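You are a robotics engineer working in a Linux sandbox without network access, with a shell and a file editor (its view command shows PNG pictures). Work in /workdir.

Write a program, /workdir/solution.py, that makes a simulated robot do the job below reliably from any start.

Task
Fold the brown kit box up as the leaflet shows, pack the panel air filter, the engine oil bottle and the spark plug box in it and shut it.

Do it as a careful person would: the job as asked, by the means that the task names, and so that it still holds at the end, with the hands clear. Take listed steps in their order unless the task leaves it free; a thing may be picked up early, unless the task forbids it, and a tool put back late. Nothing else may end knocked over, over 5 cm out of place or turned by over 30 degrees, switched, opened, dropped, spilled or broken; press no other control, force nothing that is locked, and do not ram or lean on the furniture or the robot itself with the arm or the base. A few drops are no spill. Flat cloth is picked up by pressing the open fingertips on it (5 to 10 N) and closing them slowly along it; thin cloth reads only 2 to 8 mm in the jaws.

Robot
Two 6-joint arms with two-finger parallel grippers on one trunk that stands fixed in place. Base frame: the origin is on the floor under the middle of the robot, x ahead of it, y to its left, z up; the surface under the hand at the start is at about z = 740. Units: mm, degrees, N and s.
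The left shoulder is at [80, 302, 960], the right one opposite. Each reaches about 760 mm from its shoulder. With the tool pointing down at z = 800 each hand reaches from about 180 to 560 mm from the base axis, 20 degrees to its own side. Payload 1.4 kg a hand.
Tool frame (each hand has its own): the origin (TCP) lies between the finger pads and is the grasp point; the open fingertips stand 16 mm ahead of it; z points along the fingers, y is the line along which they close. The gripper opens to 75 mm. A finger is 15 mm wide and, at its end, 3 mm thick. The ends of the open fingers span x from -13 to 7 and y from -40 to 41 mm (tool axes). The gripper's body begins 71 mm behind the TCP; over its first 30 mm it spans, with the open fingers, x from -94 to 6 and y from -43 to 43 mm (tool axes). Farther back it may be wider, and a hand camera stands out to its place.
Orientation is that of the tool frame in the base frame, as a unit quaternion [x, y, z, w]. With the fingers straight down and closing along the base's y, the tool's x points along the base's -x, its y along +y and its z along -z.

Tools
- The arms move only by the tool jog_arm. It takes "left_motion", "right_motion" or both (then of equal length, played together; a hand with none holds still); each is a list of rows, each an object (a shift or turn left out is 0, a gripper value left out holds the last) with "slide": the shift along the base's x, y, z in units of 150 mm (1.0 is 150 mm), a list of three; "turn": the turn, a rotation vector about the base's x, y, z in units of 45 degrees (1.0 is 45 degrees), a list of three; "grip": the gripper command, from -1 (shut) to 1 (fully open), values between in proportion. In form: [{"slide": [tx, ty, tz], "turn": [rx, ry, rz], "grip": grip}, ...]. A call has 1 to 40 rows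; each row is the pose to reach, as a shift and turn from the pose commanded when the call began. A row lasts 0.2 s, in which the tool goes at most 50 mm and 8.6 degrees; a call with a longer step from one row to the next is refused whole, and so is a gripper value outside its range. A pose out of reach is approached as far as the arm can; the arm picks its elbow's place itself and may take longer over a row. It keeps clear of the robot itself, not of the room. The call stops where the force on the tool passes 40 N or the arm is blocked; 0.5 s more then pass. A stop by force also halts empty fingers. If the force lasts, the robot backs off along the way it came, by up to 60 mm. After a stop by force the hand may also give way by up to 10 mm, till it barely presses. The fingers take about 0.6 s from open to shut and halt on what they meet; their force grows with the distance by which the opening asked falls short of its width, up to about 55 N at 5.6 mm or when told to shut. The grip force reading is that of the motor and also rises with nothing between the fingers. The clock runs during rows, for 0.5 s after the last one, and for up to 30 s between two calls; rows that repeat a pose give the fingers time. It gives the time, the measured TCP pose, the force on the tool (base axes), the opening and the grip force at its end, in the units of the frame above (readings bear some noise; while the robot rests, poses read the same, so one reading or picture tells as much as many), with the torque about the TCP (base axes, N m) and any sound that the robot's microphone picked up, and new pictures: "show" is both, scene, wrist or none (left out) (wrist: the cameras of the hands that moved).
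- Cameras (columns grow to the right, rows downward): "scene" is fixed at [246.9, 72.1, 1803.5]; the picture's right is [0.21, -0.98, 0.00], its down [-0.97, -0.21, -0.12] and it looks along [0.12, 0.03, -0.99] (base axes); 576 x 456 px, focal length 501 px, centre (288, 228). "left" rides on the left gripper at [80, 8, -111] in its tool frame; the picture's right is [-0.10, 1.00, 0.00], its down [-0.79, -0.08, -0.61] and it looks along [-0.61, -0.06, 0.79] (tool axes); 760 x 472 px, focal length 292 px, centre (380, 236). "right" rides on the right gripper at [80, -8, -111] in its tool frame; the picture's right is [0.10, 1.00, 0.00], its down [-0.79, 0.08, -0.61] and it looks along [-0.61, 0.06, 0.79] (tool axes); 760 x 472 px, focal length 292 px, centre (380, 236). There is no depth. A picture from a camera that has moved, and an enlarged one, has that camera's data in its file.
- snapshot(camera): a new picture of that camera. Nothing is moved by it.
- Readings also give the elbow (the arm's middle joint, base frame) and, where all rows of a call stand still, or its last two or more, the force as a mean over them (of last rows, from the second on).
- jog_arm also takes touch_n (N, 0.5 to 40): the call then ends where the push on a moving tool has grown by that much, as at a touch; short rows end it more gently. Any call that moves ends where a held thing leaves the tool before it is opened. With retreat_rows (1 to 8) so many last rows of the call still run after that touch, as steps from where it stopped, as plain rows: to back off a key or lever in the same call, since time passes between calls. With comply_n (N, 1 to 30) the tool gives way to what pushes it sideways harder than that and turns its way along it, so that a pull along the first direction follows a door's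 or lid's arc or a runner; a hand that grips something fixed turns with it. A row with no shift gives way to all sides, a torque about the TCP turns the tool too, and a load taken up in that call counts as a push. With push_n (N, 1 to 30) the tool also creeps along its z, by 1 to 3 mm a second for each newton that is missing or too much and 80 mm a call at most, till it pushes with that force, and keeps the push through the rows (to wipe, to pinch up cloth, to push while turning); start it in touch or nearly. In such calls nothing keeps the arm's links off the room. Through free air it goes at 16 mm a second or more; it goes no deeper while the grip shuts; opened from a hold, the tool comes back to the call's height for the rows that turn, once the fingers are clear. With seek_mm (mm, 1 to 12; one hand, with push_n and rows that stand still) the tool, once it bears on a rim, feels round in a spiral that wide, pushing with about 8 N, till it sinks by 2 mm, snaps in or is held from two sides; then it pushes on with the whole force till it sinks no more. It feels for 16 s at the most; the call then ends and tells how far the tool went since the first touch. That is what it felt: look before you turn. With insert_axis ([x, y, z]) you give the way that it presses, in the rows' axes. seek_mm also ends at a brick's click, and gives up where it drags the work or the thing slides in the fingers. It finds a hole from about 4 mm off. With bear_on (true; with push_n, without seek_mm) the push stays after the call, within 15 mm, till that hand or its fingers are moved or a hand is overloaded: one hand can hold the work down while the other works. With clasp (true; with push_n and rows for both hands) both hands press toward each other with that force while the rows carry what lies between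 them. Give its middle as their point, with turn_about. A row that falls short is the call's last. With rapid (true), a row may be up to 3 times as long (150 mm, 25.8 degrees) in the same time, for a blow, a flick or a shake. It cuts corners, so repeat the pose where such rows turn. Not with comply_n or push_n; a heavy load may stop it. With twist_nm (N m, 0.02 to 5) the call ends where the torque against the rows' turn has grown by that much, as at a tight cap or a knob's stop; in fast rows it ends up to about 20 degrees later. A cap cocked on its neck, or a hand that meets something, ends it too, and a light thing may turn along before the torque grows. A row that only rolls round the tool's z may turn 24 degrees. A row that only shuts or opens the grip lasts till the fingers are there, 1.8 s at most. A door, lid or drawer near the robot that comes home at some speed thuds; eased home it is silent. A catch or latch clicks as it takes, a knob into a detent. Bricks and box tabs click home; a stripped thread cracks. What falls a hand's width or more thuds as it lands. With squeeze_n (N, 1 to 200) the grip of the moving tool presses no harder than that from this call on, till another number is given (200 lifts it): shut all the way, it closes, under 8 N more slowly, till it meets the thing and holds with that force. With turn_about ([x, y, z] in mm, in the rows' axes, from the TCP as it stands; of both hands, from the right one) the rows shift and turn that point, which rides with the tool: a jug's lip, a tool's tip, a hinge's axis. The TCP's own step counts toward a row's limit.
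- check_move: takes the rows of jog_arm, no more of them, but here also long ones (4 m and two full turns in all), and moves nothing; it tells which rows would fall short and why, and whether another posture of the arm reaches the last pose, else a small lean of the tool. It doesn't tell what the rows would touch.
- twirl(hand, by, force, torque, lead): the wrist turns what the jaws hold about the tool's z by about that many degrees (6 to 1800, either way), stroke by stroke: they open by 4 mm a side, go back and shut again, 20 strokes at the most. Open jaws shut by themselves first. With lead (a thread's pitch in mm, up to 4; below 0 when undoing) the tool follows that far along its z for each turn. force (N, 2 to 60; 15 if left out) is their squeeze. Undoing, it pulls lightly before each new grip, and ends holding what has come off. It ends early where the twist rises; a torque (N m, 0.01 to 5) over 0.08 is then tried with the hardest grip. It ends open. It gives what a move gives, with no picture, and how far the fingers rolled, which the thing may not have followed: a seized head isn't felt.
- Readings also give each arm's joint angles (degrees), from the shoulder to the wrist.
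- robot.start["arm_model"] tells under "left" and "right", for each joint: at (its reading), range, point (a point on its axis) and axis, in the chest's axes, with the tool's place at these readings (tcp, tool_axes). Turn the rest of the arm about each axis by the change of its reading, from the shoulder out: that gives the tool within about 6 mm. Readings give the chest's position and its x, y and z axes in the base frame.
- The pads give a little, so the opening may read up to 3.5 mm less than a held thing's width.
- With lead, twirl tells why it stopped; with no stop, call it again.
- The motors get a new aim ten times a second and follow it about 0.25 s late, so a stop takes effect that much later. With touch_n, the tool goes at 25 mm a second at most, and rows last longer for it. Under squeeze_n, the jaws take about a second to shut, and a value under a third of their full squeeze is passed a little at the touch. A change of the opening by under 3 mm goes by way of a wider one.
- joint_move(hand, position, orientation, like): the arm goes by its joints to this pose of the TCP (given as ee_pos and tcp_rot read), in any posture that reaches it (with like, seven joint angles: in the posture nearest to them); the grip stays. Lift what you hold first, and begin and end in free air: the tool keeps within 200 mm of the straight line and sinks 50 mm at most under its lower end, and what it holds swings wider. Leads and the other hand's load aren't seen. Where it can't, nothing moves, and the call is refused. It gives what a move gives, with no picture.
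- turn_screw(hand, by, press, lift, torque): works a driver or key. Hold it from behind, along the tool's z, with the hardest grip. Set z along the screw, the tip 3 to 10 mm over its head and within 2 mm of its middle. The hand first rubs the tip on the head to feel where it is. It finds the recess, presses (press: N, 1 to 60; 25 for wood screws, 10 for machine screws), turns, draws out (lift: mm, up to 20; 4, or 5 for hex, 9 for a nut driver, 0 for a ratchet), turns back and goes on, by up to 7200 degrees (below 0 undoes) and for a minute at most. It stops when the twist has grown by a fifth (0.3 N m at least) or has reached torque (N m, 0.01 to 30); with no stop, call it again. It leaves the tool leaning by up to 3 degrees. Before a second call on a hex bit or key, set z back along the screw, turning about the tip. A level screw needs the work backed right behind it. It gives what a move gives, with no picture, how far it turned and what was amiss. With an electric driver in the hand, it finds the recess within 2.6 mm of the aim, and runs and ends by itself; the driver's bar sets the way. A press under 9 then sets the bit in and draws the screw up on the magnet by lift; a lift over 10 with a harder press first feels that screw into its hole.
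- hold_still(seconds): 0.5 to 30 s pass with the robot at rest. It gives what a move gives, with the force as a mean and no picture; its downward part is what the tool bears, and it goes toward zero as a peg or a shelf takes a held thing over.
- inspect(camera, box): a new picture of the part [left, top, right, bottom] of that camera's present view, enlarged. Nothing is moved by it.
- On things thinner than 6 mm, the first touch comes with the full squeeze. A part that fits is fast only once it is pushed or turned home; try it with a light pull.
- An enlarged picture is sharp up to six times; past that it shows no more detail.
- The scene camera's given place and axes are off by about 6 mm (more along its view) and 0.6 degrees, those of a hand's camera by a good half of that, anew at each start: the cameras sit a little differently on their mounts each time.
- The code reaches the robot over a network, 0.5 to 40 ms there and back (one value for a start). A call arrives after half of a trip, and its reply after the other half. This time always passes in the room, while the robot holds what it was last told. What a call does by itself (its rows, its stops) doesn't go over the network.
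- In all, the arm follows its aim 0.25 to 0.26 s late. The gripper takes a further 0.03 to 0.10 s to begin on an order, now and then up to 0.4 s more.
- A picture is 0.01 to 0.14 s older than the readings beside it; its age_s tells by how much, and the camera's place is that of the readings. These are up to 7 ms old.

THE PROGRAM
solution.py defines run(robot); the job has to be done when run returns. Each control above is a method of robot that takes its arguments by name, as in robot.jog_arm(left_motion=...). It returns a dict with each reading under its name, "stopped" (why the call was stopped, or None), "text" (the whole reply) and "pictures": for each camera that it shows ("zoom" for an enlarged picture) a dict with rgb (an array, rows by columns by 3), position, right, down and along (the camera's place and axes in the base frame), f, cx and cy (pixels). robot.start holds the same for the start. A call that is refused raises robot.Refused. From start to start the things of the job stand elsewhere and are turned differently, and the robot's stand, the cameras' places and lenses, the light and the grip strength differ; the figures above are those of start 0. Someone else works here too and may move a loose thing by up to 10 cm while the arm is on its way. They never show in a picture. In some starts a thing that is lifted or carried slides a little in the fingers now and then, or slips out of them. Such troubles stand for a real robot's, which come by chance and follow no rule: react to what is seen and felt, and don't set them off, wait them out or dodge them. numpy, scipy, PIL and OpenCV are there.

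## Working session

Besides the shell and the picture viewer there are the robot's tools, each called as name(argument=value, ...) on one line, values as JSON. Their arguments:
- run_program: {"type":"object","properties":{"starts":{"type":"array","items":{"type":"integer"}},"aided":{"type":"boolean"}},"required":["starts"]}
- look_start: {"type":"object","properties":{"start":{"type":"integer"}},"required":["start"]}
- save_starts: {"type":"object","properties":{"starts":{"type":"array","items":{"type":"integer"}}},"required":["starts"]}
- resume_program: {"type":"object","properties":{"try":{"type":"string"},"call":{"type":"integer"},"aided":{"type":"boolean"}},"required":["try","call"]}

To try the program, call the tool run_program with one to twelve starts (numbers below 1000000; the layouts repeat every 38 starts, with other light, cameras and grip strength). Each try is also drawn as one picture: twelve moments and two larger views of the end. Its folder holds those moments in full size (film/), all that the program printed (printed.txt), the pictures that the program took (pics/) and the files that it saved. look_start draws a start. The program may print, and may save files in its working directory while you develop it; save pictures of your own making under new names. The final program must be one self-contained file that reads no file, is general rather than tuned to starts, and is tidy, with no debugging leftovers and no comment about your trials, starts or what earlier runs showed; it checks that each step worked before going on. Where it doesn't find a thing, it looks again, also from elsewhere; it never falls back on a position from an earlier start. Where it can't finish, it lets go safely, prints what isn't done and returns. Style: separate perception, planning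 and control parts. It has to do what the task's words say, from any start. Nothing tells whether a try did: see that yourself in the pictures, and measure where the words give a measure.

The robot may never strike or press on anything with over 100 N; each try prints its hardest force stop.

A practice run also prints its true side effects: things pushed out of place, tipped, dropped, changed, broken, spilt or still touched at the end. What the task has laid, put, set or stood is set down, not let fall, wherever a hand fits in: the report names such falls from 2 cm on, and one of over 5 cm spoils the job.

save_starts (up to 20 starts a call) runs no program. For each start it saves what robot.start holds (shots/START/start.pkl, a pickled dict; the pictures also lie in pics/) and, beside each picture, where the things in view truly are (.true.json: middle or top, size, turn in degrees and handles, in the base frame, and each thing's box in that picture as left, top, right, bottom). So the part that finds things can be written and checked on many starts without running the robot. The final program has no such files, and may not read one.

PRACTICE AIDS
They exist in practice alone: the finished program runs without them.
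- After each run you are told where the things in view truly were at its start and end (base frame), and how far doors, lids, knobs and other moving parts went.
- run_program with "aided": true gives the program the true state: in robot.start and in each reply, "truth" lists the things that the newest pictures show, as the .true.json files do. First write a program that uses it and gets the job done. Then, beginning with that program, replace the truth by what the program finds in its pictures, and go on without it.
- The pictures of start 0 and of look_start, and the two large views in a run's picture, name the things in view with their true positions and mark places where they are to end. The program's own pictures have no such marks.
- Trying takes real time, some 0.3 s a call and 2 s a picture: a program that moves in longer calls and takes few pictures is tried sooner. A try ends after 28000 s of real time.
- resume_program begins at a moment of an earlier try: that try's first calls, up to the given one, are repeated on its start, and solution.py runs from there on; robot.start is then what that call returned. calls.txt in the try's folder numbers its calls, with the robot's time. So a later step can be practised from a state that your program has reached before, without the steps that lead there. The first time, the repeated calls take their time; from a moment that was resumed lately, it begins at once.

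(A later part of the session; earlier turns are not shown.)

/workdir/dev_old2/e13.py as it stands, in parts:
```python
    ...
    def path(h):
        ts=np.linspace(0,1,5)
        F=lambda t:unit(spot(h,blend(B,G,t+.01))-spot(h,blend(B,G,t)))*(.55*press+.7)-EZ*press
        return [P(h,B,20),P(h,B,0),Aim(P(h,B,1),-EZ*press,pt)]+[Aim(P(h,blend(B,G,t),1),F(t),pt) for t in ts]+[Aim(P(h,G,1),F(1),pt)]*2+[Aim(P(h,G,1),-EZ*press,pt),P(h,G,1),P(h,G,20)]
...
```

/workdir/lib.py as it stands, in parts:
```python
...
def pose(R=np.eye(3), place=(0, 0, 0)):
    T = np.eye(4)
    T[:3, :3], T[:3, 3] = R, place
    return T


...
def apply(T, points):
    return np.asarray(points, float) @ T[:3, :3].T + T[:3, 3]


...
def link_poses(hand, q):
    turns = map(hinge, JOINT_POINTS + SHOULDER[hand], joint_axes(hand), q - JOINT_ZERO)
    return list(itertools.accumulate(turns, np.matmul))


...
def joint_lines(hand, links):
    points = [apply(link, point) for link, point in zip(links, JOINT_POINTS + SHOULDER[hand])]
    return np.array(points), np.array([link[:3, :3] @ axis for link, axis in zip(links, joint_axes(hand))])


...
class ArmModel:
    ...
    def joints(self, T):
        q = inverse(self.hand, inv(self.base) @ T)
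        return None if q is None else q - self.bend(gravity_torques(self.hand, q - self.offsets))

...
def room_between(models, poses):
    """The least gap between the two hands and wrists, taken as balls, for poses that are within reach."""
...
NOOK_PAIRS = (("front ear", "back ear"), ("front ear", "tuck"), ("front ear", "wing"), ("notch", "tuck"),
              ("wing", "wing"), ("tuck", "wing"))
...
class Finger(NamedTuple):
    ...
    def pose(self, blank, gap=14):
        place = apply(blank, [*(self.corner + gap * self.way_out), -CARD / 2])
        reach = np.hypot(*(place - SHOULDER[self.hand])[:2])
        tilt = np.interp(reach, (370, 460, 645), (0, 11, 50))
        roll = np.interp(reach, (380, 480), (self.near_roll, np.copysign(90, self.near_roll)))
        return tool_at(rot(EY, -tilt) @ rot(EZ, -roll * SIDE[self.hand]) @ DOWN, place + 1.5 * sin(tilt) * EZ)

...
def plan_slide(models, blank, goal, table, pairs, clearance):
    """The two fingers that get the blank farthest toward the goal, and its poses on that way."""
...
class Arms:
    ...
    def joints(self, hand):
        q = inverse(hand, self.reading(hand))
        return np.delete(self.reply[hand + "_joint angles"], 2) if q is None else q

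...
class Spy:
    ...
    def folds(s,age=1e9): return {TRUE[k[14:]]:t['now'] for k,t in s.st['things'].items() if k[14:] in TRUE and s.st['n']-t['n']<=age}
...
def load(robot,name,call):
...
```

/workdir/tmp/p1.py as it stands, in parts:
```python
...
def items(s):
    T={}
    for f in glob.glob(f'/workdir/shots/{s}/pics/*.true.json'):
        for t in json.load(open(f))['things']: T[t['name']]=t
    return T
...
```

```bash
cd /workdir; for s in 21 24 27; do echo == $s; cut -c1-150 runs/098_start$s/log.txt; done
```

```text
== 21
frame (4.8,3.0,0.4) box (503.8,84.0,169.1) bench 410.0 425.0
63 51s move the spark plug box aside
 true (503.8,83.9,169.1) | err (0.7,0.1,0.0) q0.98
80 69s slide the blank between the hands
 NOTE 89 left hand out of reach, approached as far as the arm can row 2 (row 2: the arm would meet the other arm; short by 4.0 mm and 0.0 degrees)
 NOTE 90 left hand out of reach, approached as far as the arm can row 1 (row 1: the arm would meet the other arm; short by 10.0 mm and 1.0 degrees)
Trying to slide the blank between the hands: left hand out of reach, approached as far as the arm can
 NOTE 94 left hand out of reach, approached as far as the arm can row 6 (row 6: joint 4 at its end (1 is at the shoulder); short by 7.0 mm and 0.0 deg
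 NOTE 98 right hand out of reach, approached as far as the arm can row 4 (row 4: the arm would meet the other arm; short by 18.0 mm and 0.0 degrees)
 true (498.0,75.3,171.3) | err (0.5,0.4,-0.1) q0.97
105 104s slide the blank between the hands
 NOTE 114 left hand out of reach, approached as far as the arm can row 1 (row 1: the arm would meet the other arm; short by 8.0 mm and 0.0 degrees)
Trying to slide the blank between the hands: left hand out of reach, approached as far as the arm can
 NOTE 122 right hand out of reach, approached as far as the arm can row 3 (row 3: the arm would meet the other arm; short by 12.0 mm and 0.0 degrees)
 true (490.3,77.7,169.1) | err (0.7,0.5,-0.1) q0.96
129 137s slide the blank between the hands
 NOTE 138 left hand out of reach, approached as far as the arm can row 1 (row 1: the arm would meet the other arm; short by 7.0 mm and 0.0 degrees)
Trying to slide the blank between the hands: left hand out of reach, approached as far as the arm can
 true (486.3,76.0,169.0) RFe=3 | err (0.7,0.2,-0.0) q0.96
153 170s slide the blank between the hands
 NOTE 163 left hand out of reach, approached as far as the arm can row 1 (row 1: the arm would meet the other arm; short by 8.0 mm and 0.0 degrees)
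Trying to slide the blank between the hands: left hand out of reach, approached as far as the arm can
 NOTE 171 right hand out of reach, approached as far as the arm can row 4 (row 4: the arm would meet the other arm; short by 11.0 mm and 0.0 degrees)
 true (476.2,75.5,167.0) RFe=4 | err (0.5,0.5,-0.0) q0.95
178 204s slide the blank between the hands
 NOTE 191 left hand out of reach, approached as far as the arm can row 1 (row 1: the arm would meet the other arm; short by 6.0 mm and 0.0 degrees)
Trying to slide the blank between the hands: left hand out of reach, approached as far as the arm can
 NOTE 193 left hand out of reach, approached as far as the arm can row 1 (row 1: the arm would meet the other arm; short by 15.0 mm and 0.0 degrees)
 NOTE 194 left hand out of reach, approached as far as the arm can row 1 (row 1: the arm would meet the other arm; short by 20.0 mm and 0.0 degrees)
 NOTE 195 left hand out of reach, approached as far as the arm can row 1 (row 1: the arm would meet the other arm; short by 17.0 mm and 0.0 degrees)
 NOTE 197 right hand out of reach, approached as far as the arm can row 1 (row 1: the arm would meet the other arm; short by 13.0 mm and 0.0 degrees)
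 true (471.3,54.0,175.3) RFe=5 | err (0.4,0.4,-0.0) q0.84
 true (471.3,54.0,175.3) RFe=5 | err (0.5,0.4,-0.0) q0.85
209 236s slide the blank between the hands
Trying to slide the blank between the hands: the blank is out of the hands' reach
 true (471.3,54.0,175.3) RFe=5 | err (0.4,0.3,-0.0) q0.85
212 236s slide the blank between the hands
Trying to slide the blank between the hands: the blank is out of the hands' reach
 true (471.3,54.0,175.3) RFe=5 | err (0.3,0.3,-0.0) q0.85
215 236s slide the blank between the hands
Trying to slide the blank between the hands: the blank is out of the hands' reach
 true (471.3,54.0,175.3) RFe=5 | err (0.3,0.3,-0.0) q0.85
218 236s slide the blank between the hands
Trying to slide the blank between the hands: the blank is out of the hands' reach
 true (471.3,54.0,175.3) RFe=5 | err (0.3,0.3,-0.0) q0.85
221 236s slide the blank between the hands
Not done: could not slide the blank between the hands.
end call 221 clock 236 real 415
== 24
frame (7.7,1.9,-0.3) box (441.7,22.2,120.5) bench 410.0 425.0
61 49s move the engine oil bottle aside
 true (441.7,22.2,120.5) | err (0.1,0.1,0.0) q0.94
78 64s move the spark plug box aside
 true (441.7,22.2,120.5) | err (0.1,0.1,0.0) q0.93
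95 81s slide the blank between the hands
 true (362.6,9.1,155.0) | err (0.3,0.0,-0.0) q0.76
 true (362.6,9.1,155.0) | err (0.4,0.1,-0.0) q0.78
124 107s slide the blank between the hands
 true (361.8,8.9,156.2) | err (0.2,0.3,-0.1) q0.76
 true (361.8,8.9,156.2) | err (0.2,0.4,-0.1) q0.78
152 133s slide the blank between the hands
 true (367.7,7.9,159.0) | err (0.2,0.2,0.0) q0.80
 true (367.7,7.9,159.0) | err (0.2,0.3,0.0) q0.82
180 158s slide the blank between the hands
 true (367.9,7.9,159.1) | err (0.5,0.0,0.0) q0.80
 true (367.9,7.9,159.1) | err (0.6,0.0,0.0) q0.82
208 182s slide the blank between the hands
 true (367.0,7.3,159.4) | err (0.5,0.0,-0.0) q0.80
 true (367.0,7.3,159.4) | err (0.3,0.2,-0.0) q0.82
236 206s slide the blank between the hands
 true (367.5,5.8,160.0) | err (0.7,0.1,-0.0) q0.80
 true (367.5,5.8,160.0) | err (0.7,0.2,-0.0) q0.82
265 231s slide the blank between the hands
 true (368.3,5.1,160.4) | err (0.4,0.3,0.0) q0.80
 true (368.3,5.1,160.4) | err (0.5,0.3,0.0) q0.83
294 256s slide the blank between the hands
 true (368.0,4.5,160.5) | err (0.4,-0.1,0.1) q0.80
 true (368.0,4.5,160.5) | err (0.5,-0.0,0.1) q0.82
323 281s slide the blank between the hands
 true (370.8,3.7,160.7) | err (-0.1,0.0,-0.0) q0.80
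 true (370.8,3.7,160.7) | err (-0.1,0.1,-0.0) q0.83
351 305s slide the blank between the hands
Not done: could not slide the blank between the hands.
end call 351 clock 305 real 519
== 27
frame (-5.7,0.2,0.5) box (355.7,-8.0,42.0) bench 410.0 425.0
66 57s move the spark plug box aside
 true (355.7,-8.1,42.0) | err (-0.2,0.4,-0.0) q0.76
83 73s move the engine oil bottle aside
 true (355.7,-8.1,41.9) | err (-0.1,0.4,0.0) q0.76
100 90s move the panel air filter aside
 true (355.7,-8.1,41.9) | err (-0.3,0.6,0.0) q0.76
117 108s slide the blank between the hands
 true (415.8,11.2,111.4) | err (0.3,0.3,-0.0) q0.86
136 131s slide the blank between the hands
 true (383.3,3.6,164.7) | err (0.7,-0.3,0.1) q0.89
 true (383.3,3.6,164.7) | err (0.7,-0.3,0.0) q0.92
165 157s slide the blank between the hands
 true (381.3,3.2,165.5) | err (0.9,-0.1,-0.0) q0.88
 true (381.3,3.2,165.5) | err (0.4,-0.1,0.0) q0.91
194 182s slide the blank between the hands
 true (381.3,3.2,165.5) | err (0.7,-0.2,0.1) q0.89
 true (381.3,3.2,165.5) | err (-0.1,0.1,0.2) q0.91
222 206s slide the blank between the hands
 true (380.8,2.3,165.6) | err (0.7,-0.2,0.1) q0.88
 true (380.8,2.3,165.6) | err (0.7,-0.2,0.1) q0.91
250 229s slide the blank between the hands
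 true (380.4,2.3,165.7) | err (0.7,-0.2,0.0) q0.88
 true (380.4,2.3,165.7) | err (0.7,-0.3,0.0) q0.91
278 254s slide the blank between the hands
 true (380.4,2.1,165.7) | err (0.8,-0.0,0.0) q0.88
 true (380.4,2.1,165.7) | err (0.7,-0.0,0.0) q0.91
306 278s slide the blank between the hands
 true (380.1,1.3,165.8) | err (0.6,-0.2,0.1) q0.88
 true (380.1,1.3,165.8) | err (0.3,0.2,0.2) q0.90
334 302s slide the blank between the hands
 true (380.5,0.4,165.9) | err (0.6,0.2,-0.0) q0.88
 true (380.5,0.4,165.9) | err (0.5,0.3,0.1) q0.91
362 326s slide the blank between the hands
Not done: could not slide the blank between the hands.
end call 362 clock 326 real 528
```

```bash
cd /workdir && sed -n 66,211p src/f_plan.py
```

```text
    return REST[model.hand]


class Bench(NamedTuple):
    """The two poses of the box: crosswise, with the lid to the right, and facing, with the lid away from the robot."""
    crosswise: np.ndarray
    facing: np.ndarray


def plan_bench(table):
    """Puts the box as near the arms' best distance as it can be with its floor on the table and its flaps free."""
    room = distance_from(~table)

    def cost(x):
        under_floor, beyond = on_grid(room, [(x, 0)]), on_grid(room, [(x + 190, y) for y in (-40, 40)])
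        return abs(x - 410) + 3 * max(0, 95 - under_floor.min()) + 6 * max(0, 42 - beyond.min())

    x = min(range(370, 465, 5), key=cost)
    return Bench(planar(x, 0, 180, TABLE + CARD / 2), planar(max(x - 10, 425), 0, -90, TABLE + CARD / 2))


# Inner corners of the blank's outline, each with the direction that leads out of it.
NOOKS = {"notch": ((0, -112), (0, -1)), "front ear": ((151, -67), (0.7, -0.7)), "back ear": ((151, 67), (0.7, 0.7)),
         "wing": ((108, 124), (0.92, 0.4)), "tuck": ((88, 230), (0.8, 0.6))}
NOOK_PAIRS = (("front ear", "back ear"), ("front ear", "tuck"), ("front ear", "wing"), ("notch", "tuck"),
              ("wing", "wing"), ("tuck", "wing"))


def slide_stations(blank, goal):
    middle = planar(0, 55, 0)
    return [blend(blank @ middle, goal @ middle, t) @ inv(middle) for t in np.linspace(0, 1, 13)]


class Finger(NamedTuple):
    """A shut hand in a nook of the blank, and the roll that keeps its camera off the robot when the nook is near."""
    hand: str
    corner: np.ndarray
    way_out: np.ndarray
    near_roll: float

    def pose(self, blank, gap=14):
        place = apply(blank, [*(self.corner + gap * self.way_out), -CARD / 2])
        reach = np.hypot(*(place - SHOULDER[self.hand])[:2])
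        tilt = np.interp(reach, (370, 460, 645), (0, 11, 50))
        roll = np.interp(reach, (380, 480), (self.near_roll, np.copysign(90, self.near_roll)))
        return tool_at(rot(EY, -tilt) @ rot(EZ, -roll * SIDE[self.hand]) @ DOWN, place + 1.5 * sin(tilt) * EZ)

    def follows(self, models, stations):
        """For how many of the blank's stations the nook stays within reach."""
        return len(list(itertools.takewhile(lambda T: can_hold_at(models[self.hand], T, 4), map(self.pose, stations))))


def plan_slide(models, blank, goal, table, pairs, clearance):
    """The two fingers that get the blank farthest toward the goal, and its poses on that way."""
    room, stations, best, plan = distance_from(~table), slide_stations(blank, goal), 0, None
    for (first, second), mirror, hands in itertools.product(pairs, (1, -1), (HANDS, HANDS[::-1])):
        nooks = np.array(NOOKS[first]) * [mirror, 1], np.array(NOOKS[second]) * [-mirror, 1]
        fingers = [max((Finger(hand, *nook, roll) for roll in (0, 50, -50, -80)),
                       key=lambda finger: finger.follows(models, stations)) for hand, nook in zip(hands, nooks)]
        way, skew = [], 0
        for station in stations[:min(finger.follows(models, stations) for finger in fingers)]:
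            poses = {finger.hand: finger.pose(station) for finger in fingers}
            across = unit(poses["left"][:3, 3] - poses["right"][:3, 3])[1]
            footing = on_grid(room, [apply(T, TIP) for T in poses.values()]).min()
            if across < 0.55 or footing < 12 or room_between(models, poses) < clearance:
                break
            way, skew = way + [station], max(skew, 1 - across)
        score = len(way) - skew - 0.3 * (first == "notch" or second == "wing")
        if len(way) > 1 and score > best:
            best, plan = score, (fingers, way)
    return plan


PACKING_PITCH, HOVER, PART_SQUEEZE = 25, 60, 25


def hold_on_part(pitch, offset=0):
    """The tool's pose in a part's frame: fingers across its width, their tips just above its underside."""
    return tool_at(rot(EY, -pitch) @ DOWN, [offset, 0, 4.5 + 6 * abs(sin(pitch))])


def can_hold_at(model, T, margin):
    return model.reaches(T, margin) and model.reaches(raised(T, HOVER), margin)


def plan_grasps(models, lying, pitches):
    """Yields each hand that can pick a part up, the part's frame that it takes it in, and its hold on it."""
    hands = HANDS if lying[1, 3] > 0 else HANDS[::-1]
    frames = sorted((lying, lying @ planar(0, 0, 180)), key=lambda T: -T[0, 0])
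    for pitch, hand, frame in itertools.product(pitches, hands, frames):
        hold = hold_on_part(pitch, 15 * (pitch < 0))
        if can_hold_at(models[hand], frame @ hold, 5):
            yield hand, frame, hold


def busy_cells(blank, bench):
    """The part of the table that the blank and the hands sweep while the box is folded."""
    x = bench.crosswise[0, 3], bench.facing[0, 3]
    areas = [footprint([(u, v) for u in (x[0] - 140, max(x) + 70) for v in (-470, 400)]),
             footprint([(u, 0) for u in x], 240)]
    areas += [footprint(apply(station, at_height(OUTLINE)), 30) for station in slide_stations(blank, bench.crosswise)]
    return np.any(areas, axis=0)


def taken_cells(world, part):
    others = [footprint(seen.corners(), 22) for known, seen in world.parts.items() if known != part]
    return np.any([~world.table, busy_cells(world.box, world.bench), *others], axis=0)


def plan_parking(models, sighting, taken):
    """A grasp and a place off the taken cells to lay a part down, from where it can be packed later."""
    room, best, plan = distance_from(taken), -np.inf, None
    for hand, frame, hold in plan_grasps(models, sighting.pose, (PACKING_PITCH, 35, 12, 45, 0, -12)):
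        for reach, heading in itertools.product(range(380, 575, 15), range(-20, 60, 4)):
            place = SHOULDER[hand] + reach * rot(EZ, SIDE[hand] * heading)[:, 0]
            spot = planar(place[0], place[1], SIDE[hand] * heading / 2, TABLE)
            score = min(on_grid(room, apply(spot, [(-22, 0, 0), (22, 0, 0)])).min(), 50) - 0.02 * apart(frame, spot)[0]
            by_wall = abs(place[1]) > SIDE_LIMIT and not on_grid(room, place + 90 * SIDE[hand] * EY).all()
            if score > best + 1 and not by_wall and can_hold_at(models[hand], spot @ hold, 8):
                best, plan = score, (hand, frame, hold, spot)
    return plan


def plan_pull(models, sighting):
    """The hand that draws a part nearer from behind, and the ends of its fingertips' way on the table, or None."""
    centre = sighting.pose[:3, 3]
    hand = HANDS[int(centre[1] < 0)]
    away = (centre - SHOULDER[hand]) * [1, 1, 0]
    heading = rot(EZ, np.degrees(np.arctan2(away[1], away[0])))
    behind = np.min((sighting.size[:2] / 2 + 4) / (abs(sighting.pose[:2, :2].T @ heading[:2, 0]) + 1e-6))
    stroke = np.clip(np.linalg.norm(away) - 470, 40, 170)
    for pitch in range(25, 61, 5):
        R = heading @ rot(EY, -pitch) @ rot(EZ, -SIDE[hand] * np.interp(pitch, (40, 60), (0, 55))) @ DOWN
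        start = behind + 10 + 14 * sin(pitch) / cos(pitch)
        ends = [tool_at(R, centre + heading @ [along, 0, 6 * sin(pitch)]) for along in (start, start - stroke)]
        if all(models[hand].reaches(raised(T, height), 3) for T in ends for height in (0, 35)):
            return hand, *ends
    return None


def slot_pose(box, part, size):
    """Where a part is set down in the box. Those at the walls are tipped inward, so the fingers clear the rim."""
    tip = 10 * np.sign(part.slot) * (abs(part.slot) > 20)
    return box @ planar(-part.slot, 2, 90, CARD / 2) @ hinge([0, -np.sign(tip) * size[1] / 2, 0], EX, tip)
```

```bash
cd /workdir && ./dt 098_start24 96 119 | cut -c1-140; ./dt 098_start24 181 204 | cut -c1-140 | awk 'NR%2==0'; ./dt 098_start27 140 160 | cut -c1-140 | awk 'NR%2==0'; cat > tmp/t.py <<'E'
import sys;sys.path.insert(0,'/workdir')
from lib import *
P=builtins.print
for r,n in (('098_start24',95),('098_start24',180),('098_start27',136),('098_start27',194),('098_start21',80),('098_start21',209)):
  W=load(None,r,n);M=W.arms.model
  for c in (55,35):
    p=plan_slide(M,W.box,W.bench.crosswise,W.table,NOOK_PAIRS,c)
    if p:
      f,way=p;P(r,n,c,[(x.hand[0],x.corner,x.near_roll) for x in f],len(way),[round(room_between(M,{x.hand:x.pose(s) for x in f})) for s in way[::4]],[(x.pose(way[0])[:2,3]) for x in f]);break
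  else: P(r,n,None)
E
python3 tmp/t.py
```

```text
96 slide_blank SW l[126 -2 61]F[3 -5 -1]o0.0 
97 slide_blank SW l[127 -1 60]F[0 1 -1]o0.0 r[-238 100 58]F[0 0 -1]o0.0 
98 slide_blank l[126 1 10]F[0 1 -1]o0.0 r[-241 97 10]F[1 -1 -1]o0.0 
99 feel_table l[125 1 3]F[1 1 -1]o0.0 r[-241 96 1]F[1 0 -2]o0.0 
100 feel_table l[126 1 -2]F[2 -4 -3]o0.0 r[-241 98 -3]F[0 1 -10]o0.0 
101 feel_table l[126 1 -2]F[3 -5 -6]o0.0 r[-241 98 -3]F[1 0 -10]o0.0 
102 slide_blank l[126 1 -1]F[-2 5 0]o0.0 r[-241 97 -2]F[-1 -1 -3]o0.0 
103 slide_blank l[110 -1 0]F[-1 1 1]o0.0 r[-234 90 -2]F[2 -1 -1]o0.0 
104 slide_blank l[107 11 -1]F[-1 5 2]o0.0 r[-227 105 -2]F[4 1 -2]o0.0 x=428 yaw=124
105 slide_blank l[107 19 -1]F[-1 1 0]o0.0 r[-217 122 -1]F[2 0 0]o0.0 yaw=127
106 slide_blank l[103 27 -1]F[-1 2 1]o0.0 r[-207 139 -1]F[2 1 -1]o0.0 x=426 yaw=131
107 slide_blank l[98 39 -1]F[0 -1 0]o0.0 r[-200 151 -2]F[4 1 -3]o0.0 x=419 y=25 yaw=134
108 slide_blank l[90 48 -1]F[-1 2 2]o0.0 r[-188 168 -2]F[4 1 -1]o0.0 x=415 yaw=139
109 slide_blank l[82 56 -2]F[1 -4 -2]o0.0 r[-176 183 -2]F[3 1 -2]o0.0 x=409 y=23 yaw=142
110 slide_blank l[77 60 -1]F[-1 1 0]o0.0 r[-166 193 -2]F[3 3 -2]o0.0 x=404
111 slide_blank l[69 66 -1]F[-4 5 -1]o0.0 r[-143 208 -2]F[2 1 0]o0.0 x=397 yaw=145
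112 slide_blank l[56 74 -1]F[-2 4 -3]o0.0 r[-135 215 -2]F[4 2 -2]o0.0 x=386 y=20 yaw=148
113 slide_blank l[48 78 -2]F[-4 5 -2]o0.0 r[-113 226 -1]F[-2 0 -5]o0.0 x=380 y=18
114 slide_blank l[33 86 -2]F[2 -3 0]o0.0 r[-105 232 -2]F[6 2 -4]o0.0 x=368 y=15 yaw=152
115 slide_blank l[18 89 -2]F[1 -3 -1]o0.0 r[-94 239 -1]F[-2 1 -5]o0.0 x=356 y=10 yaw=155
116 slide_blank l[1 125 49]F[0 0 1]o0.0 r[101 239 51]F[3 0 0]o0.0 
117 rest SW r[101 238 51]F[2 -1 1]o0.0 
118 rest SW 
# 124 107s slide the blank between the hands
182 slide_blank SW l[1 125 59]F[2 0 -1]o0.0 r[100 238 59]F[2 0 -1]o0.0 
184 feel_table l[-1 127 1]F[1 0 -1]o0.0 r[100 239 1]F[0 -1 -2]o0.0 
186 slide_blank l[-1 126 -2]F[2 0 0]o0.0 r[99 239 -2]F[0 -1 -2]o0.0 
188 slide_blank l[-1 113 -2]F[3 -1 -1]o0.0 r[95 227 -2]F[3 -1 -1]o0.0 
190 slide_blank l[-1 114 -2]F[3 0 -3]o0.0 r[113 220 -2]F[3 -1 -1]o0.0 
192 slide_blank l[0 114 -2]F[3 0 -1]o0.0 r[129 212 -2]F[3 -2 -1]o0.0 
194 slide_blank l[0 113 -2]F[4 0 -1]o0.0 r[148 203 -2]F[4 -3 -2]o0.0 
196 slide_blank l[1 112 -2]F[3 -1 -2]o0.0 r[167 195 -2]F[2 0 -2]o0.0 
198 slide_blank l[1 112 -2]F[3 0 -2]o0.0 r[188 184 -1]F[6 -3 -5]o0.0 
200 slide_blank l[0 126 50]F[-2 2 2]o0.0 r[100 241 49]F[1 0 1]o0.0 
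202 rest SW 
141 feel_table l[125 0 -2]F[1 0 -4]o0.0 r[-240 99 -3]F[3 -3 -20]o0.0 
143 slide_blank l[126 1 0]F[-1 4 1]o0.0 r[-239 99 -1]F[-1 0 2]o0.0 
145 slide_blank l[113 9 0]F[-3 4 0]o0.0 r[-221 107 -2]F[3 0 0]o0.0 yaw=114
147 slide_blank l[111 31 -1]F[-3 2 0]o0.0 r[-193 147 -2]F[3 0 0]o0.0 yaw=123
149 slide_blank l[102 54 -1]F[0 -2 1]o0.0 r[-159 183 -2]F[3 1 -1]o0.0 yaw=134
151 slide_blank l[89 71 -1]F[-1 1 1]o0.0 r[-121 212 -2]F[2 1 0]o0.0 yaw=145
153 slide_blank l[69 84 -1]F[2 -3 0]o0.0 r[-80 235 -2]F[2 1 -1]o0.0 x=409 y=10 yaw=155
155 slide_blank l[50 89 -1]F[-3 4 -4]o0.0 r[-35 248 -2]F[3 1 0]o0.0 x=401 y=5 yaw=161
157 slide_blank l[-1 126 48]F[0 0 2]o0.0 r[99 240 48]F[-4 0 0]o0.0 x=389
159 rest SW 
098_start24 95 55 [('l', array([   0, -112]), 0), ('r', array([-88., 230.]), 0)] 13 [133, 180, 221, 187] [array([542.9,  86.3]), array([ 286.8, -184.5])]
098_start24 180 55 [('l', array([   0, -112]), 0), ('r', array([-88., 230.]), 0)] 13 [254, 251, 222, 187] [array([411.6, 125.3]), array([ 374.7, -250.5])]
098_start27 136 55 [('l', array([   0, -112]), 0), ('r', array([-88., 230.]), -80)] 13 [178, 227, 273, 291] [array([525.7,  57.2]), array([ 229.5, -168. ])]
098_start27 194 55 [('l', array([   0, -112]), 0), ('r', array([-88., 230.]), 0)] 13 [250, 237, 209, 186] [array([411.7, 125.4]), array([ 417.4, -252.2])]
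098_start21 80 55 [('l', array([   0, -112]), 0), ('r', array([-88., 230.]), 0)] 13 [157, 163, 176, 187] [array([522.9, 207.6]), array([ 549.3, -168.9])]
098_start21 209 55 [('l', array([-151.,  -67.]), 0), ('r', array([ 88., 230.]), 0)] 13 [156, 161, 166, 172] [array([626.7, 117. ]), array([ 352.5, -175.9])]
```

```bash
cd /workdir && ./dt 098_start21 81 100 | cut -c1-140; ./dt 098_start21 186 200 | cut -c1-140|grep -v NOTE; grep -l "meet the other arm" runs/0[89]*/log.txt; cat > tmp/t.py <<'E'
import sys;sys.path.insert(0,'/workdir')
from lib import *
P=builtins.print
for r,n in (('098_start21',80),('098_start21',178)):
  W=load(None,r,n);M=W.arms.model
  f,way=plan_slide(M,W.box,W.bench.crosswise,W.table,NOOK_PAIRS,55)
  P([(x.hand[0],x.corner,x.near_roll) for x in f])
  for s in way[:8:2]: P([M[x.hand].joints(x.pose(s,-4)) for x in f])
W=load(None,'098_start21',209);P({k:round(v) for k,v in W.folds.items() if abs(v)>2})
E
python3 tmp/t.py
```

```text
81 slide_blank SW l[-160 76 59]F[1 -1 -1]o0.0 
82 slide_blank SW l[-160 76 59]F[1 0 0]o0.0 r[160 77 60]F[3 -4 -1]o0.0 
83 slide_blank l[-161 77 8]F[0 0 -1]o0.0 r[162 75 13]F[4 -4 -1]o0.0 
84 feel_table l[-161 77 2]F[1 -1 -2]o0.0 r[162 76 5]F[-2 2 0]o0.0 
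85 feel_table l[-161 77 -3]F[1 1 -7]o0.0 r[161 76 0]F[2 -3 -1]o0.0 
86 slide_blank l[-161 77 -3]F[-1 0 -2]o0.0 r[160 78 -1]F[-3 3 2]o0.0 
87 slide_blank l[-151 66 -3]F[3 0 -1]o0.0 r[148 64 1]F[2 -5 -2]o0.0 
88 slide_blank l[-155 56 -2]F[-4 -1 0]o0.0 r[144 70 1]F[0 0 1]o0.0 x=493 y=73
# NOTE 89 left hand out of reach, approached as far as the arm can row 2 (row 2: the arm would meet the other arm; short by 4.0 mm and 0.0 d
89 slide_blank l[-159 49 -3]F[0 -3 0]o0.0 r[139 76 2]F[-4 4 2]o0.0 x=490 y=70 yaw=171
# NOTE 90 left hand out of reach, approached as far as the arm can row 1 (row 1: the arm would meet the other arm; short by 10.0 mm and 1.0 
90 slide_blank l[-159 48 -3]F[-1 0 -1]o0.0 r[136 79 1]F[-4 4 0]o0.0 
# Trying to slide the blank between the hands: left hand out of reach, approached as far as the arm can
91 withdraw l[-160 47 -2]F[-1 -1 0]o0.0 r[135 80 1]F[-3 2 0]o0.0 
92 withdraw l[-162 43 60]F[0 0 1]o10.0 r[135 80 1]F[-2 2 1]o0.0 x=494
93 withdraw l[-164 38 152]F[0 0 1]o20.0 r[135 80 1]F[-1 1 0]o0.0 
# NOTE 94 left hand out of reach, approached as far as the arm can row 6 (row 6: joint 4 at its end (1 is at the shoulder); short by 7.0 mm 
94 withdraw l[-165 34 246]F[2 -1 2]o30.0 r[135 80 1]F[-2 2 0]o0.0 
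95 withdraw l[-165 34 246]F[3 -1 2]o30.0 r[137 79 5]F[0 1 -2]o10.0 
96 withdraw l[-165 34 246]F[3 0 2]o30.0 r[100 86 46]F[-4 3 1]o20.0 
97 withdraw l[-165 34 246]F[2 0 1]o30.0 r[98 87 133]F[-1 -1 2]o30.0 
# NOTE 98 right hand out of reach, approached as far as the arm can row 4 (row 4: the arm would meet the other arm; short by 18.0 mm and 0.0
98 withdraw l[-165 34 246]F[2 -1 1]o30.0 r[97 88 191]F[1 0 1]o38.1 
99 rest SW r[97 88 191]F[-4 6 0]o38.1 
100 rest l[-309 222 259]F[-1 -1 0]o0.0 r[97 88 191]F[-1 2 1]o38.1 
186 slide_blank l[-150 65 -2]F[3 0 -1]o0.0 r[149 64 -1]F[3 -5 -2]o0.0 
187 slide_blank l[-154 56 -2]F[-5 0 1]o0.0 r[148 68 0]F[-4 5 0]o0.0 x=467 y=65
188 slide_blank l[-159 47 -2]F[-2 -1 1]o0.0 r[145 72 0]F[-3 5 1]o0.0 x=462 y=59 yaw=169
189 slide_blank l[-163 37 -2]F[-4 0 0]o0.0 r[143 75 0]F[-1 4 0]o0.0 x=458 y=54
190 slide_blank l[-167 30 -2]F[-3 -1 0]o0.0 r[140 80 0]F[-3 4 1]o0.0 x=453 y=50 yaw=171
191 slide_blank l[-170 24 -2]F[-2 -1 0]o0.0 r[138 84 1]F[-3 4 1]o0.0 x=450 y=45
# Trying to slide the blank between the hands: left hand out of reach, approached as far as the arm can
192 withdraw l[-170 25 -2]F[-1 0 -3]o0.0 r[138 85 0]F[-2 3 1]o0.0 
193 withdraw l[-170 25 0]F[-2 0 -3]o0.0 r[138 85 0]F[-2 2 0]o0.0 RFe=6 F=-2 LBe=-2 z=743
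194 withdraw l[-170 25 0]F[-2 0 -3]o0.0 r[138 85 0]F[-2 2 1]o0.0 
195 withdraw l[-170 25 0]F[-1 1 -4]o0.0 r[138 85 0]F[-1 3 1]o0.0 
196 withdraw l[-171 25 0]F[-1 1 -3]o0.0 r[140 84 3]F[-2 2 -1]o10.0 LBe=-4 x=448
197 withdraw l[-171 26 0]F[-1 1 -4]o0.0 r[134 88 6]F[-3 2 1]o12.9 Ro=2 tilt=2
198 withdraw l[-169 22 0]F[-1 1 -2]o10.0 r[128 89 94]F[-4 5 0]o22.9 Ro=0 LBe=1 x=467 y=47 yaw=175 tilt=0
199 withdraw l[-169 22 0]F[0 0 0]o10.0 r[123 89 193]F[2 -4 1]o33.3 
200 rest SW r[123 89 193]F[1 -2 1]o33.3 
runs/098_start21/log.txt
[('l', array([   0, -112]), 0), ('r', array([-88., 230.]), 0)]
[array([ 20.2,  51. ,  85.5,  32. ,  93.5, -66.8]), array([ 24.9,  50.6,  87.8,  23.3, 100.5, -68.2])]
[array([ 21.5,  52.1,  81.9,  37.5,  92.7, -51.9]), array([ 23.5,  49.6,  89. ,  25.2,  99.2, -69.3])]
[array([ 22.8,  52.3,  81. ,  40.1,  92.2, -37.6]), array([ 22.1,  48.7,  90. ,  27. ,  98. , -70.4])]
[array([ 24. ,  52. ,  81.1,  41.9,  91.7, -24.2]), array([ 20.4,  48.6,  89.2,  29.9,  96.8, -64.5])]
[('l', array([   0, -112]), 0), ('r', array([-88., 230.]), 0)]
[array([ 20.9,  52.1,  81.8,  38.5,  92.3, -47.5]), array([ 23.8,  49.5,  86.8,  32.7,  97. , -56.3])]
[array([ 22. ,  52.1,  81.3,  40.3,  92. , -36.4]), array([ 22.2,  49.5,  86.6,  33.8,  96.4, -53.6])]
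[array([ 23.1,  51.9,  81.3,  41.7,  91.6, -25.7]), array([ 20.6,  49.3,  86.7,  34.4,  95.8, -51. ])]
[array([ 24.2,  51.6,  81.9,  42.7,  91.3, -15.6]), array([ 19.1,  49. ,  87.1,  34.7,  95.4, -48.6])]
{'left rim': 3, 'left inner': 38, 'right front ear': 5}
```

```bash
cd /workdir && cat > tmp/t.py <<'E'
import sys;sys.path.insert(0,'/workdir')
from lib import *
P=builtins.print
for r,n in (('098_start21',80),('098_start21',178)):
  W=load(None,r,n);M=W.arms.model;P({k:round(v) for k,v in W.folds.items() if abs(v)>2})
  f,way=plan_slide(M,W.box,W.bench.crosswise,W.table,NOOK_PAIRS[:1],55) or plan_slide(M,W.box,W.bench.crosswise,W.table,NOOK_PAIRS[:1],35)
  P([(x.hand[0],x.corner,x.near_roll) for x in f])
  for s in way[:8:2]:
    P([M[x.hand].joints(x.pose(s,-4)) for x in f],round(room_between(M,{x.hand:x.pose(s,-4) for x in f})))
  for x in f:
    T=x.pose(way[3],-4);q=M[x.hand].joints(T);P(x.hand,joint_lines(x.hand,link_poses(x.hand,q))[0][2:].round().tolist(),apply(T,[(0,0,16),(80,0,-111)]).round().tolist())
E
python3 tmp/t.py; ls runs/098_start21/film; grep -E "^(89|9[0-9]|19[0-9]) " runs/098_start21/calls.txt | tr '\n' ';'
```

```text
{'left inner': 9}
[('l', array([151., -67.]), 50), ('r', array([-151.,   67.]), 0)]
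[array([ 25.1,  40.1, 104.8,  37.5,  88.5, -24.7]), array([ 38.5,  73.9,  57.2,   6. , 120.5, -64.2])] 21
[array([ 28.8,  38.7, 107.3,  36.3,  88.5, -20.9]), array([ 38.1,  70.3,  62.3,   7.2, 118.8, -63.2])] 19
[array([ 32.7,  37.7, 109.2,  35.4,  88.4, -17.1]), array([ 37.7,  67.3,  66.3,   9.3, 116.9, -62.2])] 22
left [[217.0, 206.0, 1168.0], [377.0, 112.0, 996.0], [374.0, 113.0, 922.0], [372.0, 113.0, 887.0]] [[342.0, 148.0, 740.0], [291.0, 209.0, 867.0]]
right [[270.0, -137.0, 1056.0], [443.0, -2.0, 932.0], [480.0, 27.0, 874.0], [505.0, 26.0, 850.0]] [[617.0, -22.0, 741.0], [527.0, -102.0, 830.0]]
{'left rim': 4, 'left inner': 34, 'right front ear': 4}
[('l', array([151., -67.]), 50), ('r', array([-151.,   67.]), 0)]
[array([ 27.3,  36.9, 110.8,  34.7,  88.5, -22.5]), array([ 38.4,  67.2,  66. ,  10.5, 117.1, -61.3])] 30
[array([ 30.8,  36.2, 112.1,  34.1,  88.4, -19. ]), array([ 37.9,  65.4,  68.4,  11.8, 115.8, -61. ])] 29
[array([ 34.4,  35.7, 112.9,  33.7,  88.4, -15.3]), array([ 37.4,  63.6,  70.6,  13.1, 114.4, -60.7])] 31
left [[207.0, 206.0, 1174.0], [358.0, 109.0, 996.0], [356.0, 111.0, 922.0], [354.0, 111.0, 887.0]] [[324.0, 145.0, 740.0], [273.0, 206.0, 867.0]]
right [[264.0, -142.0, 1074.0], [437.0, -9.0, 947.0], [469.0, 16.0, 885.0], [492.0, 15.0, 859.0]] [[594.0, -32.0, 741.0], [513.0, -112.0, 838.0]]
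00_0s.png
01_10s.png
02_27s.png
03_43s.png
04_52s.png
05_72s.png
06_99s.png
07_120s.png
08_143s.png
09_173s.png
10_208s.png
11_244s.png
89 80.0 s jog_arm;90 80.8 s jog_arm;91 86.5 s jog_arm;92 88.0 s jog_arm;93 90.3 s jog_arm;94 92.0 s jog_arm;95 93.2 s jog_arm;96 94.5 s jog_arm;97 96.7 s jog_arm;98 98.6 s jog_arm;99 99.9 s joint_move;190 216.8 s jog_arm;191 217.5 s jog_arm;192 223.2 s jog_arm;193 223.9 s jog_arm;194 224.7 s jog_arm;195 225.4 s jog_arm;196 226.3 s jog_arm;197 227.6 s jog_arm;198 229.4 s jog_arm;199 231.1 s jog_arm;
```

```bash
cd /workdir && cat src/e_fit.py; ls dev tmp | tr '\n' ' ' | cut -c1-900
```

```text
# ======================================================================================================
# Perception: the box at any stage of folding
# ======================================================================================================
# A state of the box is an array: x, y and yaw of its floor, then the angle of each crease.

CREASES = list(PANELS)[1:]
EDGE_STEP, RASTER_MIDDLE = 7, 300


def raster_of_panels():
    """The number of the panel at each square millimetre of the flat blank, or -1."""
    raster = np.full((2 * RASTER_MIDDLE,) * 2, -1, "i4")
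    for number, panel in enumerate(PANELS.values()):
        cv2.fillPoly(raster, [np.int32(panel.outline + RASTER_MIDDLE + 0.5)], number)
    return raster


def panel_at(points, raster=raster_of_panels()):
    cells = np.int32((points[..., :2] + RASTER_MIDDLE + 0.5).clip(0, 2 * RASTER_MIDDLE - 1))
    return raster[cells[..., 1], cells[..., 0]]


def sample_panel_edges():
    """Points on all panels' edges, their outward normals, their panels, and the panels beyond them."""
    samples = [edge_samples(panel.outline, EDGE_STEP) for panel in PANELS.values()]
    points, normals = (at_height(np.concatenate(column)) for column in zip(*samples))
    owners = np.repeat(range(len(samples)), [len(each[0]) for each in samples])
    return points, normals, owners, panel_at(points + 3.2 * normals)


EDGE_POINTS, EDGE_NORMALS, EDGE_OWNERS, EDGE_NEIGHBOURS = sample_panel_edges()


def unpack(state):
    return planar(*state[:3], TABLE + CARD / 2), dict(zip(CREASES, state[3:]))


def loose_creases(state):
    """The creases that aren't held by a standing side wall."""
    folds = unpack(state)[1]
    return [name for name in CREASES if not any(side_stands(folds, side) and name in square_side(side) for side in HANDS)]


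def stacked_poses(state):
    return np.array(list(panel_poses(*unpack(state)).values()))


def place_on_panels(poses, owners, points):
    return np.einsum("nij,nj->ni", poses[owners, :3, :3], points) + poses[owners, :3, 3]


class BoxView:
    """A picture, made ready for comparing states of the box with it."""
    SHRINK = 3

    def __init__(self, picture, table, box):
        self.picture, self.cell_area = picture, (self.SHRINK / picture.scale(box[:3, 3])) ** 2
        rows, columns = picture.light.shape[:2]
        ground = picture.on_plane(np.dstack(np.meshgrid(range(columns), range(rows))), TABLE)
        over_table = sample(np.float32(distance_from(~table) > 12), (ground[..., :2] - GRID[0, 0]) / CELL)
        cardlike = over_table * (0.3 + 0.7 * picture.mask("card")) - 1.3 * picture.mask("table")
        self.cardlike = np.ascontiguousarray(cv2.blur(cardlike, (self.SHRINK,) * 2)[::self.SHRINK, ::self.SHRINK])

    def cover(self, corners):
        """The area of card less that of bare table which the panels cover, in square millimetres."""
        shape = np.zeros_like(self.cardlike)
        pixels = np.int32(self.picture.project(np.concatenate(corners)) * 16 / self.SHRINK)
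        for outline in np.split(pixels, np.cumsum([len(each) for each in corners[:-1]])):
            cv2.fillPoly(shape, [outline], 1, shift=4)
        return np.vdot(shape, self.cardlike) * self.cell_area

    def visible_edges(self, poses):
        """The edge points in view, leaving out flat creases: their numbers, and their places on the faces that show."""
        into = np.linalg.inv(poses)
        eyes = into[:, :3] @ self.picture.camera[:, 3]
        points = EDGE_POINTS + CARD / 2 * np.sign(eyes[EDGE_OWNERS, 2:]) * EZ
        rays = (place_on_panels(poses, EDGE_OWNERS, points) - self.picture.camera[:3, 3]) @ poses[:, :3, :3]
        shares = -eyes[:, 2:] / (rays[..., 2] + 1e-9)
        hit = panel_at(eyes[:, None] + shares[..., None] * rays) == np.arange(len(poses))[:, None]
        hidden = (hit & (0 < shares) & (shares < 0.998)).any(0)
        level = (poses[EDGE_OWNERS, :3, 2] * poses[EDGE_NEIGHBOURS, :3, 2]).sum(1) > 0.8
        shown = np.flatnonzero(~hidden & ~(level & (EDGE_NEIGHBOURS >= 0)))
        return shown, points[shown]

    def match(self, poses, reach):
        """For the edge points in view: panel, place on it, the pixel of the best edge nearby, normal and strength."""
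        shown, points = self.visible_edges(poses)
        owners = EDGE_OWNERS[shown]
        pixels, onward = (self.picture.project(place_on_panels(poses, owners, each))
                          for each in (points, points + np.cross(EZ, EDGE_NORMALS[shown])))
        along = unit(onward - pixels)
        across, steps = along[:, ::-1] * [-1, 1], np.arange(-reach, reach + 0.1, 0.5)
        lines = pixels[:, None] + steps[:, None] * across[:, None]
        slope = sum(sign * sample(self.picture.light, lines + (sign * across + k * along)[:, None])
                    for sign in (0.7, -0.7) for k in (-2, 0, 2)) / 3
        inside = sample(np.ones(self.picture.light.shape[:2], "f4")[6:, 6:], lines - 3) == 1
        contrast = np.linalg.norm(slope, axis=2) * inside / (1 + (steps / reach) ** 2)
        best = contrast.argmax(1)
        return owners, points, lines[range(len(best)), best], across, np.tanh((contrast.max(1) / 0.12) ** 2)


def cover(views, state):
    corners = panel_corners(*unpack(state))
    return sum(view.cover(corners) for view in views)


def edge_strengths(views, state):
    poses = stacked_poses(state)
    return np.concatenate([view.match(poses, 3)[-1] for view in views])


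def likeness(views, state):
    return cover(views, state) + 8 * EDGE_STEP * (edge_strengths(views, state) - 0.45).sum()


def shift_to_cover(views, state):
    """Slides and turns the box till it covers the card in the pictures best."""
    moves, best = np.eye(3, len(state)) * [[1], [1], [0.5]], cover(views, state)
    for step in (32, 16, 8, 4):
        while True:
            tried = max(((cover(views, each), each) for each in state + step * np.r_[moves, -moves]), key=lambda t: t[0])
            if tried[0] <= best:
                break
            best, state = tried
    return state


def fit_edges(views, state, reaches):
    """Draws the box's edges onto those in the pictures. Each picture may shift a little, the first one least."""
    loose = np.isin(CREASES, loose_creases(state))
    start = x = np.r_[state[:3], np.where(loose, state[3:], 90), np.zeros(2 * len(views))]
    spread = np.r_[20, 20, 10, np.where(loose, 5, 0.05), 0.05, 0.05, np.full(2 * len(views) - 2, 0.5)]

    def misfit(x):
        poses, shifts = stacked_poses(x[:len(state)]), x[len(state):].reshape(-1, 2)
        gaps = [((view.picture.project(place_on_panels(poses, owners, points)) + shift - pixels) * normals).sum(1)
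                for view, shift, (owners, points, pixels, normals, _) in zip(views, shifts, matches)]
        gaps = np.concatenate(gaps)
        return np.r_[weights * gaps / np.hypot(1, gaps / (0.3 * reach)), (x - start) / spread]

    for reach in reaches:
        matches = [view.match(stacked_poses(x[:len(state)]), reach) for view in views]
        weights = np.concatenate([match[-1] for match in matches])
        x = least_squares(misfit, x, x_scale=spread, max_nfev=8).x
    return x[:len(state)]


def scan_crease(views, state, name):
    """Tries one crease at all angles; it is changed only where that fits clearly better."""
    at_crease = np.arange(len(state)) == 3 + CREASES.index(name)
    best = max((np.where(at_crease, angle, state) for angle in range(0, 121, 6)), key=lambda each: likeness(views, each))
    return best if likeness(views, best) > likeness(views, state) + 200 else state


def fit_box(pictures, table, box, folds, expected):
    """The box's pose, its folds and the share of its edges that is seen.

    The expected folds may have come about wholly, by half or not at all.
    """
    views, fits = [BoxView(picture, table, box) for picture in pictures], []
    for share in (1, 0.5, 0) if expected else (1,):
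        angles = [folds[name] + share * (expected.get(name, folds[name]) - folds[name]) for name in CREASES]
        places = [shift_to_cover(views, np.r_[box[:2, 3], yaw_of(box) + turn, angles]) for turn in (0, 45, -45, 90, -90)]
        state = max(places, key=lambda each: cover(views, each) - 30 * abs(each[2] - yaw_of(box)))
        state = fit_edges(views, state, (14, 8, 5))
        for name in filter(loose_creases(state).__contains__, expected):
            state = scan_crease(views, state, name)
        fits.append(fit_edges(views, state, (8, 5, 4)))
    state = max(fits, key=lambda each: likeness(views, each))
    return *unpack(state), edge_strengths(views, state).mean()


dev: dbg.py ed.py ev.py fake.py fake_extra.py geom.py harness.py looks.py mont.py  tmp: a.png b.png cal1.py cal17.pkl cal2.py cal26.pkl cal3.py cal4.py cal5.py cont.py e1.py e2.py e3.py e4.py edges.txt ev.pkl g1.py g2.py g3.py g4.py g5.py geo.py grip.py i1.py i2.py i3.py i4.py i5.py k.py lay.py m0.png m1.png m1.py m2.py ortho.py ortho_raw.png p1.py p2.py p3.py pr.py pr2.py q1.py q2.py q3.py q4.py s1.py s2.py sheet.png skills_grip.py st.py t.py tip.py w1.py zero.py 
```

```bash
cd /workdir && for s in 15 20; do echo == $s; sed -n '/roll the right/,$p' runs/098_start$s/log.txt | cut -c1-230; done
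```

```text
== 15
328 442s roll the right side wall over
 change 0.05
 NOTE 348 heard click, click
 true (426.0,-0.4,-89.8) F=86 B=88 LFe=90 LBe=90 Lo=90 Lt=86 Li=93 RFe=90 RBe=90 Ro=90 Rt=93 Ri=86 | err (0.3,-0.9,-0.1) Lt=4 Li=-3 Ri=3 q0.94
360 486s pack the panel air filter
 true (426.0,-0.4,-89.8) F=86 B=88 LFe=90 LBe=90 Lo=90 Lt=86 Li=93 RFe=90 RBe=90 Ro=90 Rt=93 Ri=86 | err (0.2,-1.1,0.1) Lt=4 Li=-3 Ri=3 q0.92
380 510s pack the engine oil bottle
 true (426.0,-0.4,-89.8) F=86 B=88 LFe=90 LBe=90 Lo=90 Lt=86 Li=93 RFe=90 RBe=90 Ro=90 Rt=93 Ri=86 | err (0.1,-1.0,0.0) Lt=4 Li=-3 Ri=3 q0.93
415 548s pack the spark plug box
Trying to pack the spark plug box: the spark plug box isn't under the hand
 NOTE 420 left hand out of reach, approached as far as the arm can row 3 (row 3: joint 4 at its end (1 is at the shoulder); short by 8.0 mm and 0.0 degrees)
 true (426.0,-0.4,-89.8) F=86 B=88 LFe=90 LBe=90 Lo=90 Lt=86 Li=93 RFe=90 RBe=90 Ro=90 Rt=93 Ri=86 | err (-0.0,-0.8,0.2) Lt=4 Li=-3 Ri=3 q0.94
427 556s pack the spark plug box
Trying to pack the spark plug box: the spark plug box isn't under the hand
 NOTE 432 left hand out of reach, approached as far as the arm can row 3 (row 3: joint 4 at its end (1 is at the shoulder); short by 8.0 mm and 0.0 degrees)
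 true (426.0,-0.4,-89.8) F=86 B=88 LFe=90 LBe=90 Lo=90 Lt=86 Li=93 RFe=90 RBe=90 Ro=90 Rt=93 Ri=86 | err (-0.0,-0.8,0.1) Lt=4 Li=-3 Ri=3 q0.93
439 565s pack the spark plug box
Trying to pack the spark plug box: the spark plug box isn't under the hand
 true (426.0,-0.4,-89.8) F=86 B=88 LFe=90 LBe=90 Lo=90 Lt=86 Li=93 RFe=90 RBe=90 Ro=90 Rt=93 Ri=86 | err (-0.0,-0.8,0.1) Lt=4 Li=-3 Ri=3 q0.94
450 574s pack the spark plug box
Trying to pack the spark plug box: the spark plug box isn't under the hand
 true (426.0,-0.4,-89.8) F=86 B=88 LFe=90 LBe=90 Lo=90 Lt=86 Li=93 RFe=90 RBe=90 Ro=90 Rt=93 Ri=86 | err (0.0,-0.8,0.1) Lt=4 Li=-3 Ri=3 q0.94
461 582s pack the spark plug box
Trying to pack the spark plug box: the spark plug box isn't under the hand
 true (426.0,-0.4,-89.8) F=86 B=88 LFe=90 LBe=90 Lo=90 Lt=86 Li=93 RFe=90 RBe=90 Ro=90 Rt=93 Ri=86 | err (0.1,-0.9,0.0) Lt=4 Li=-3 Ri=3 q0.92
472 591s pack the spark plug box
Trying to pack the spark plug box: the spark plug box isn't under the hand
 true (426.0,-0.4,-89.8) F=86 B=88 LFe=90 LBe=90 Lo=90 Lt=86 Li=93 RFe=90 RBe=90 Ro=90 Rt=93 Ri=86 | err (0.0,-0.7,0.1) Lt=4 Li=-3 Ri=3 q0.94
483 600s pack the spark plug box
Not done: could not pack the spark plug box.
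end call 483 clock 600 real 997
== 20
326 442s roll the right side wall over
 change 0.06
Trying to roll the right side wall over: the right hand missed the side wall
 true (422.9,3.6,-89.3) F=86 B=87 LFe=90 LBe=90 Lo=90 Lt=91 Li=88 RFe=90 RBe=90 Ro=90 Rt=70 Ri=108 | err (-0.8,-0.7,0.1) Rt=20 Ri=-18 q0.94
358 485s pack the panel air filter
 true (422.9,3.6,-89.3) F=86 B=87 LFe=90 LBe=90 Lo=90 Lt=91 Li=88 RFe=90 RBe=90 Ro=90 Rt=70 Ri=108 | err (-0.8,-0.2,0.3) Rt=20 Ri=-18 q0.94
371 500s pack the panel air filter
 true (419.7,-0.2,-87.9) F=86 B=87 LFe=90 LBe=90 Lo=90 Lt=91 Li=88 RFe=90 RBe=90 Ro=90 Rt=70 Ri=108 | err (-0.5,-0.7,0.1) Rt=20 Ri=-18 q0.93
391 522s pack the engine oil bottle
 true (419.7,-0.2,-87.9) F=86 B=87 LFe=90 LBe=90 Lo=90 Lt=91 Li=88 RFe=90 RBe=90 Ro=90 Rt=70 Ri=108 | err (-0.6,-0.6,-0.0) Rt=20 Ri=-18 q0.94
421 554s pack the spark plug box
 true (419.7,-0.2,-87.9) F=86 B=87 LFe=90 LBe=90 Lo=90 Lt=91 Li=88 RFe=90 RBe=90 Ro=90 Rt=70 Ri=108 | err (-0.4,-0.5,-0.0) Rt=20 Ri=-18 q0.93
446 581s fold the wings in and lower the lid
 true (411.8,3.8,-89.9) F=88 B=89 lid=3 tuck=47 Lw=55 LFe=90 LBe=90 Lo=90 Lt=91 Li=88 Rw=56 RFe=100 RBe=93 Ro=54 Rt=40 Ri=77 | err (-1.3,-0.6,0.0) Lw=-8 Rw=-11 RFe=-10 Ro=36 Rt=50 Ri=13 q0.80
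475 627s fold the wings in and lower the lid
 true (403.8,3.8,-90.5) F=89 B=88 lid=3 tuck=48 Lw=54 LFe=90 LBe=90 Lo=90 Lt=91 Li=88 Rw=57 RFe=102 RBe=102 Ro=54 Rt=40 Ri=77 | err (-0.4,-1.2,-0.3) RFe=-12 Ro=36 Rt=50 Ri=13 q0.82
499 665s turn the box to face the robot
 true (422.2,1.2,-89.6) F=91 B=88 tuck=48 Lw=54 LFe=90 LBe=90 Lo=90 Lt=91 Li=88 Rw=56 RFe=102 RBe=101 Ro=54 Rt=40 Ri=76 | err (-1.1,-0.8,-0.3) RFe=-12 Ro=37 Rt=50 Ri=14 q0.83
511 681s fold the wings in and lower the lid
 true (414.5,8.4,-94.1) F=91 B=87 lid=2 tuck=49 Lw=57 LFe=90 LBe=90 Lo=90 Lt=91 Li=88 Rw=52 RFe=102 RBe=107 Ro=54 Rt=39 Ri=76 | err (0.3,-0.1,0.1) RFe=-12 Ro=36 Rt=51 Ri=14 q0.81
535 716s fold the wings in and lower the lid
 true (411.2,15.1,-94.6) F=91 B=87 lid=2 tuck=49 Lw=55 LFe=90 LBe=90 Lo=90 Lt=91 Li=88 Rw=52 RFe=101 RBe=107 Ro=54 Rt=39 Ri=76 | err (0.3,-0.6,0.1) RFe=-11 Ro=36 Rt=51 Ri=14 q0.79
559 754s turn the box to face the robot
 true (426.1,2.1,-90.0) F=91 B=87 tuck=49 Lw=55 LFe=90 LBe=90 Lo=90 Lt=91 Li=88 Rw=51 RFe=101 RBe=102 Ro=54 Rt=40 Ri=74 | err (-1.4,-1.1,-0.1) Rw=-4 RFe=-11 Ro=36 Rt=50 Ri=16 q0.82
571 770s fold the wings in and lower the lid
Not done: could not fold the wings in and lower the lid.
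end call 571 clock 770 real 1399
```

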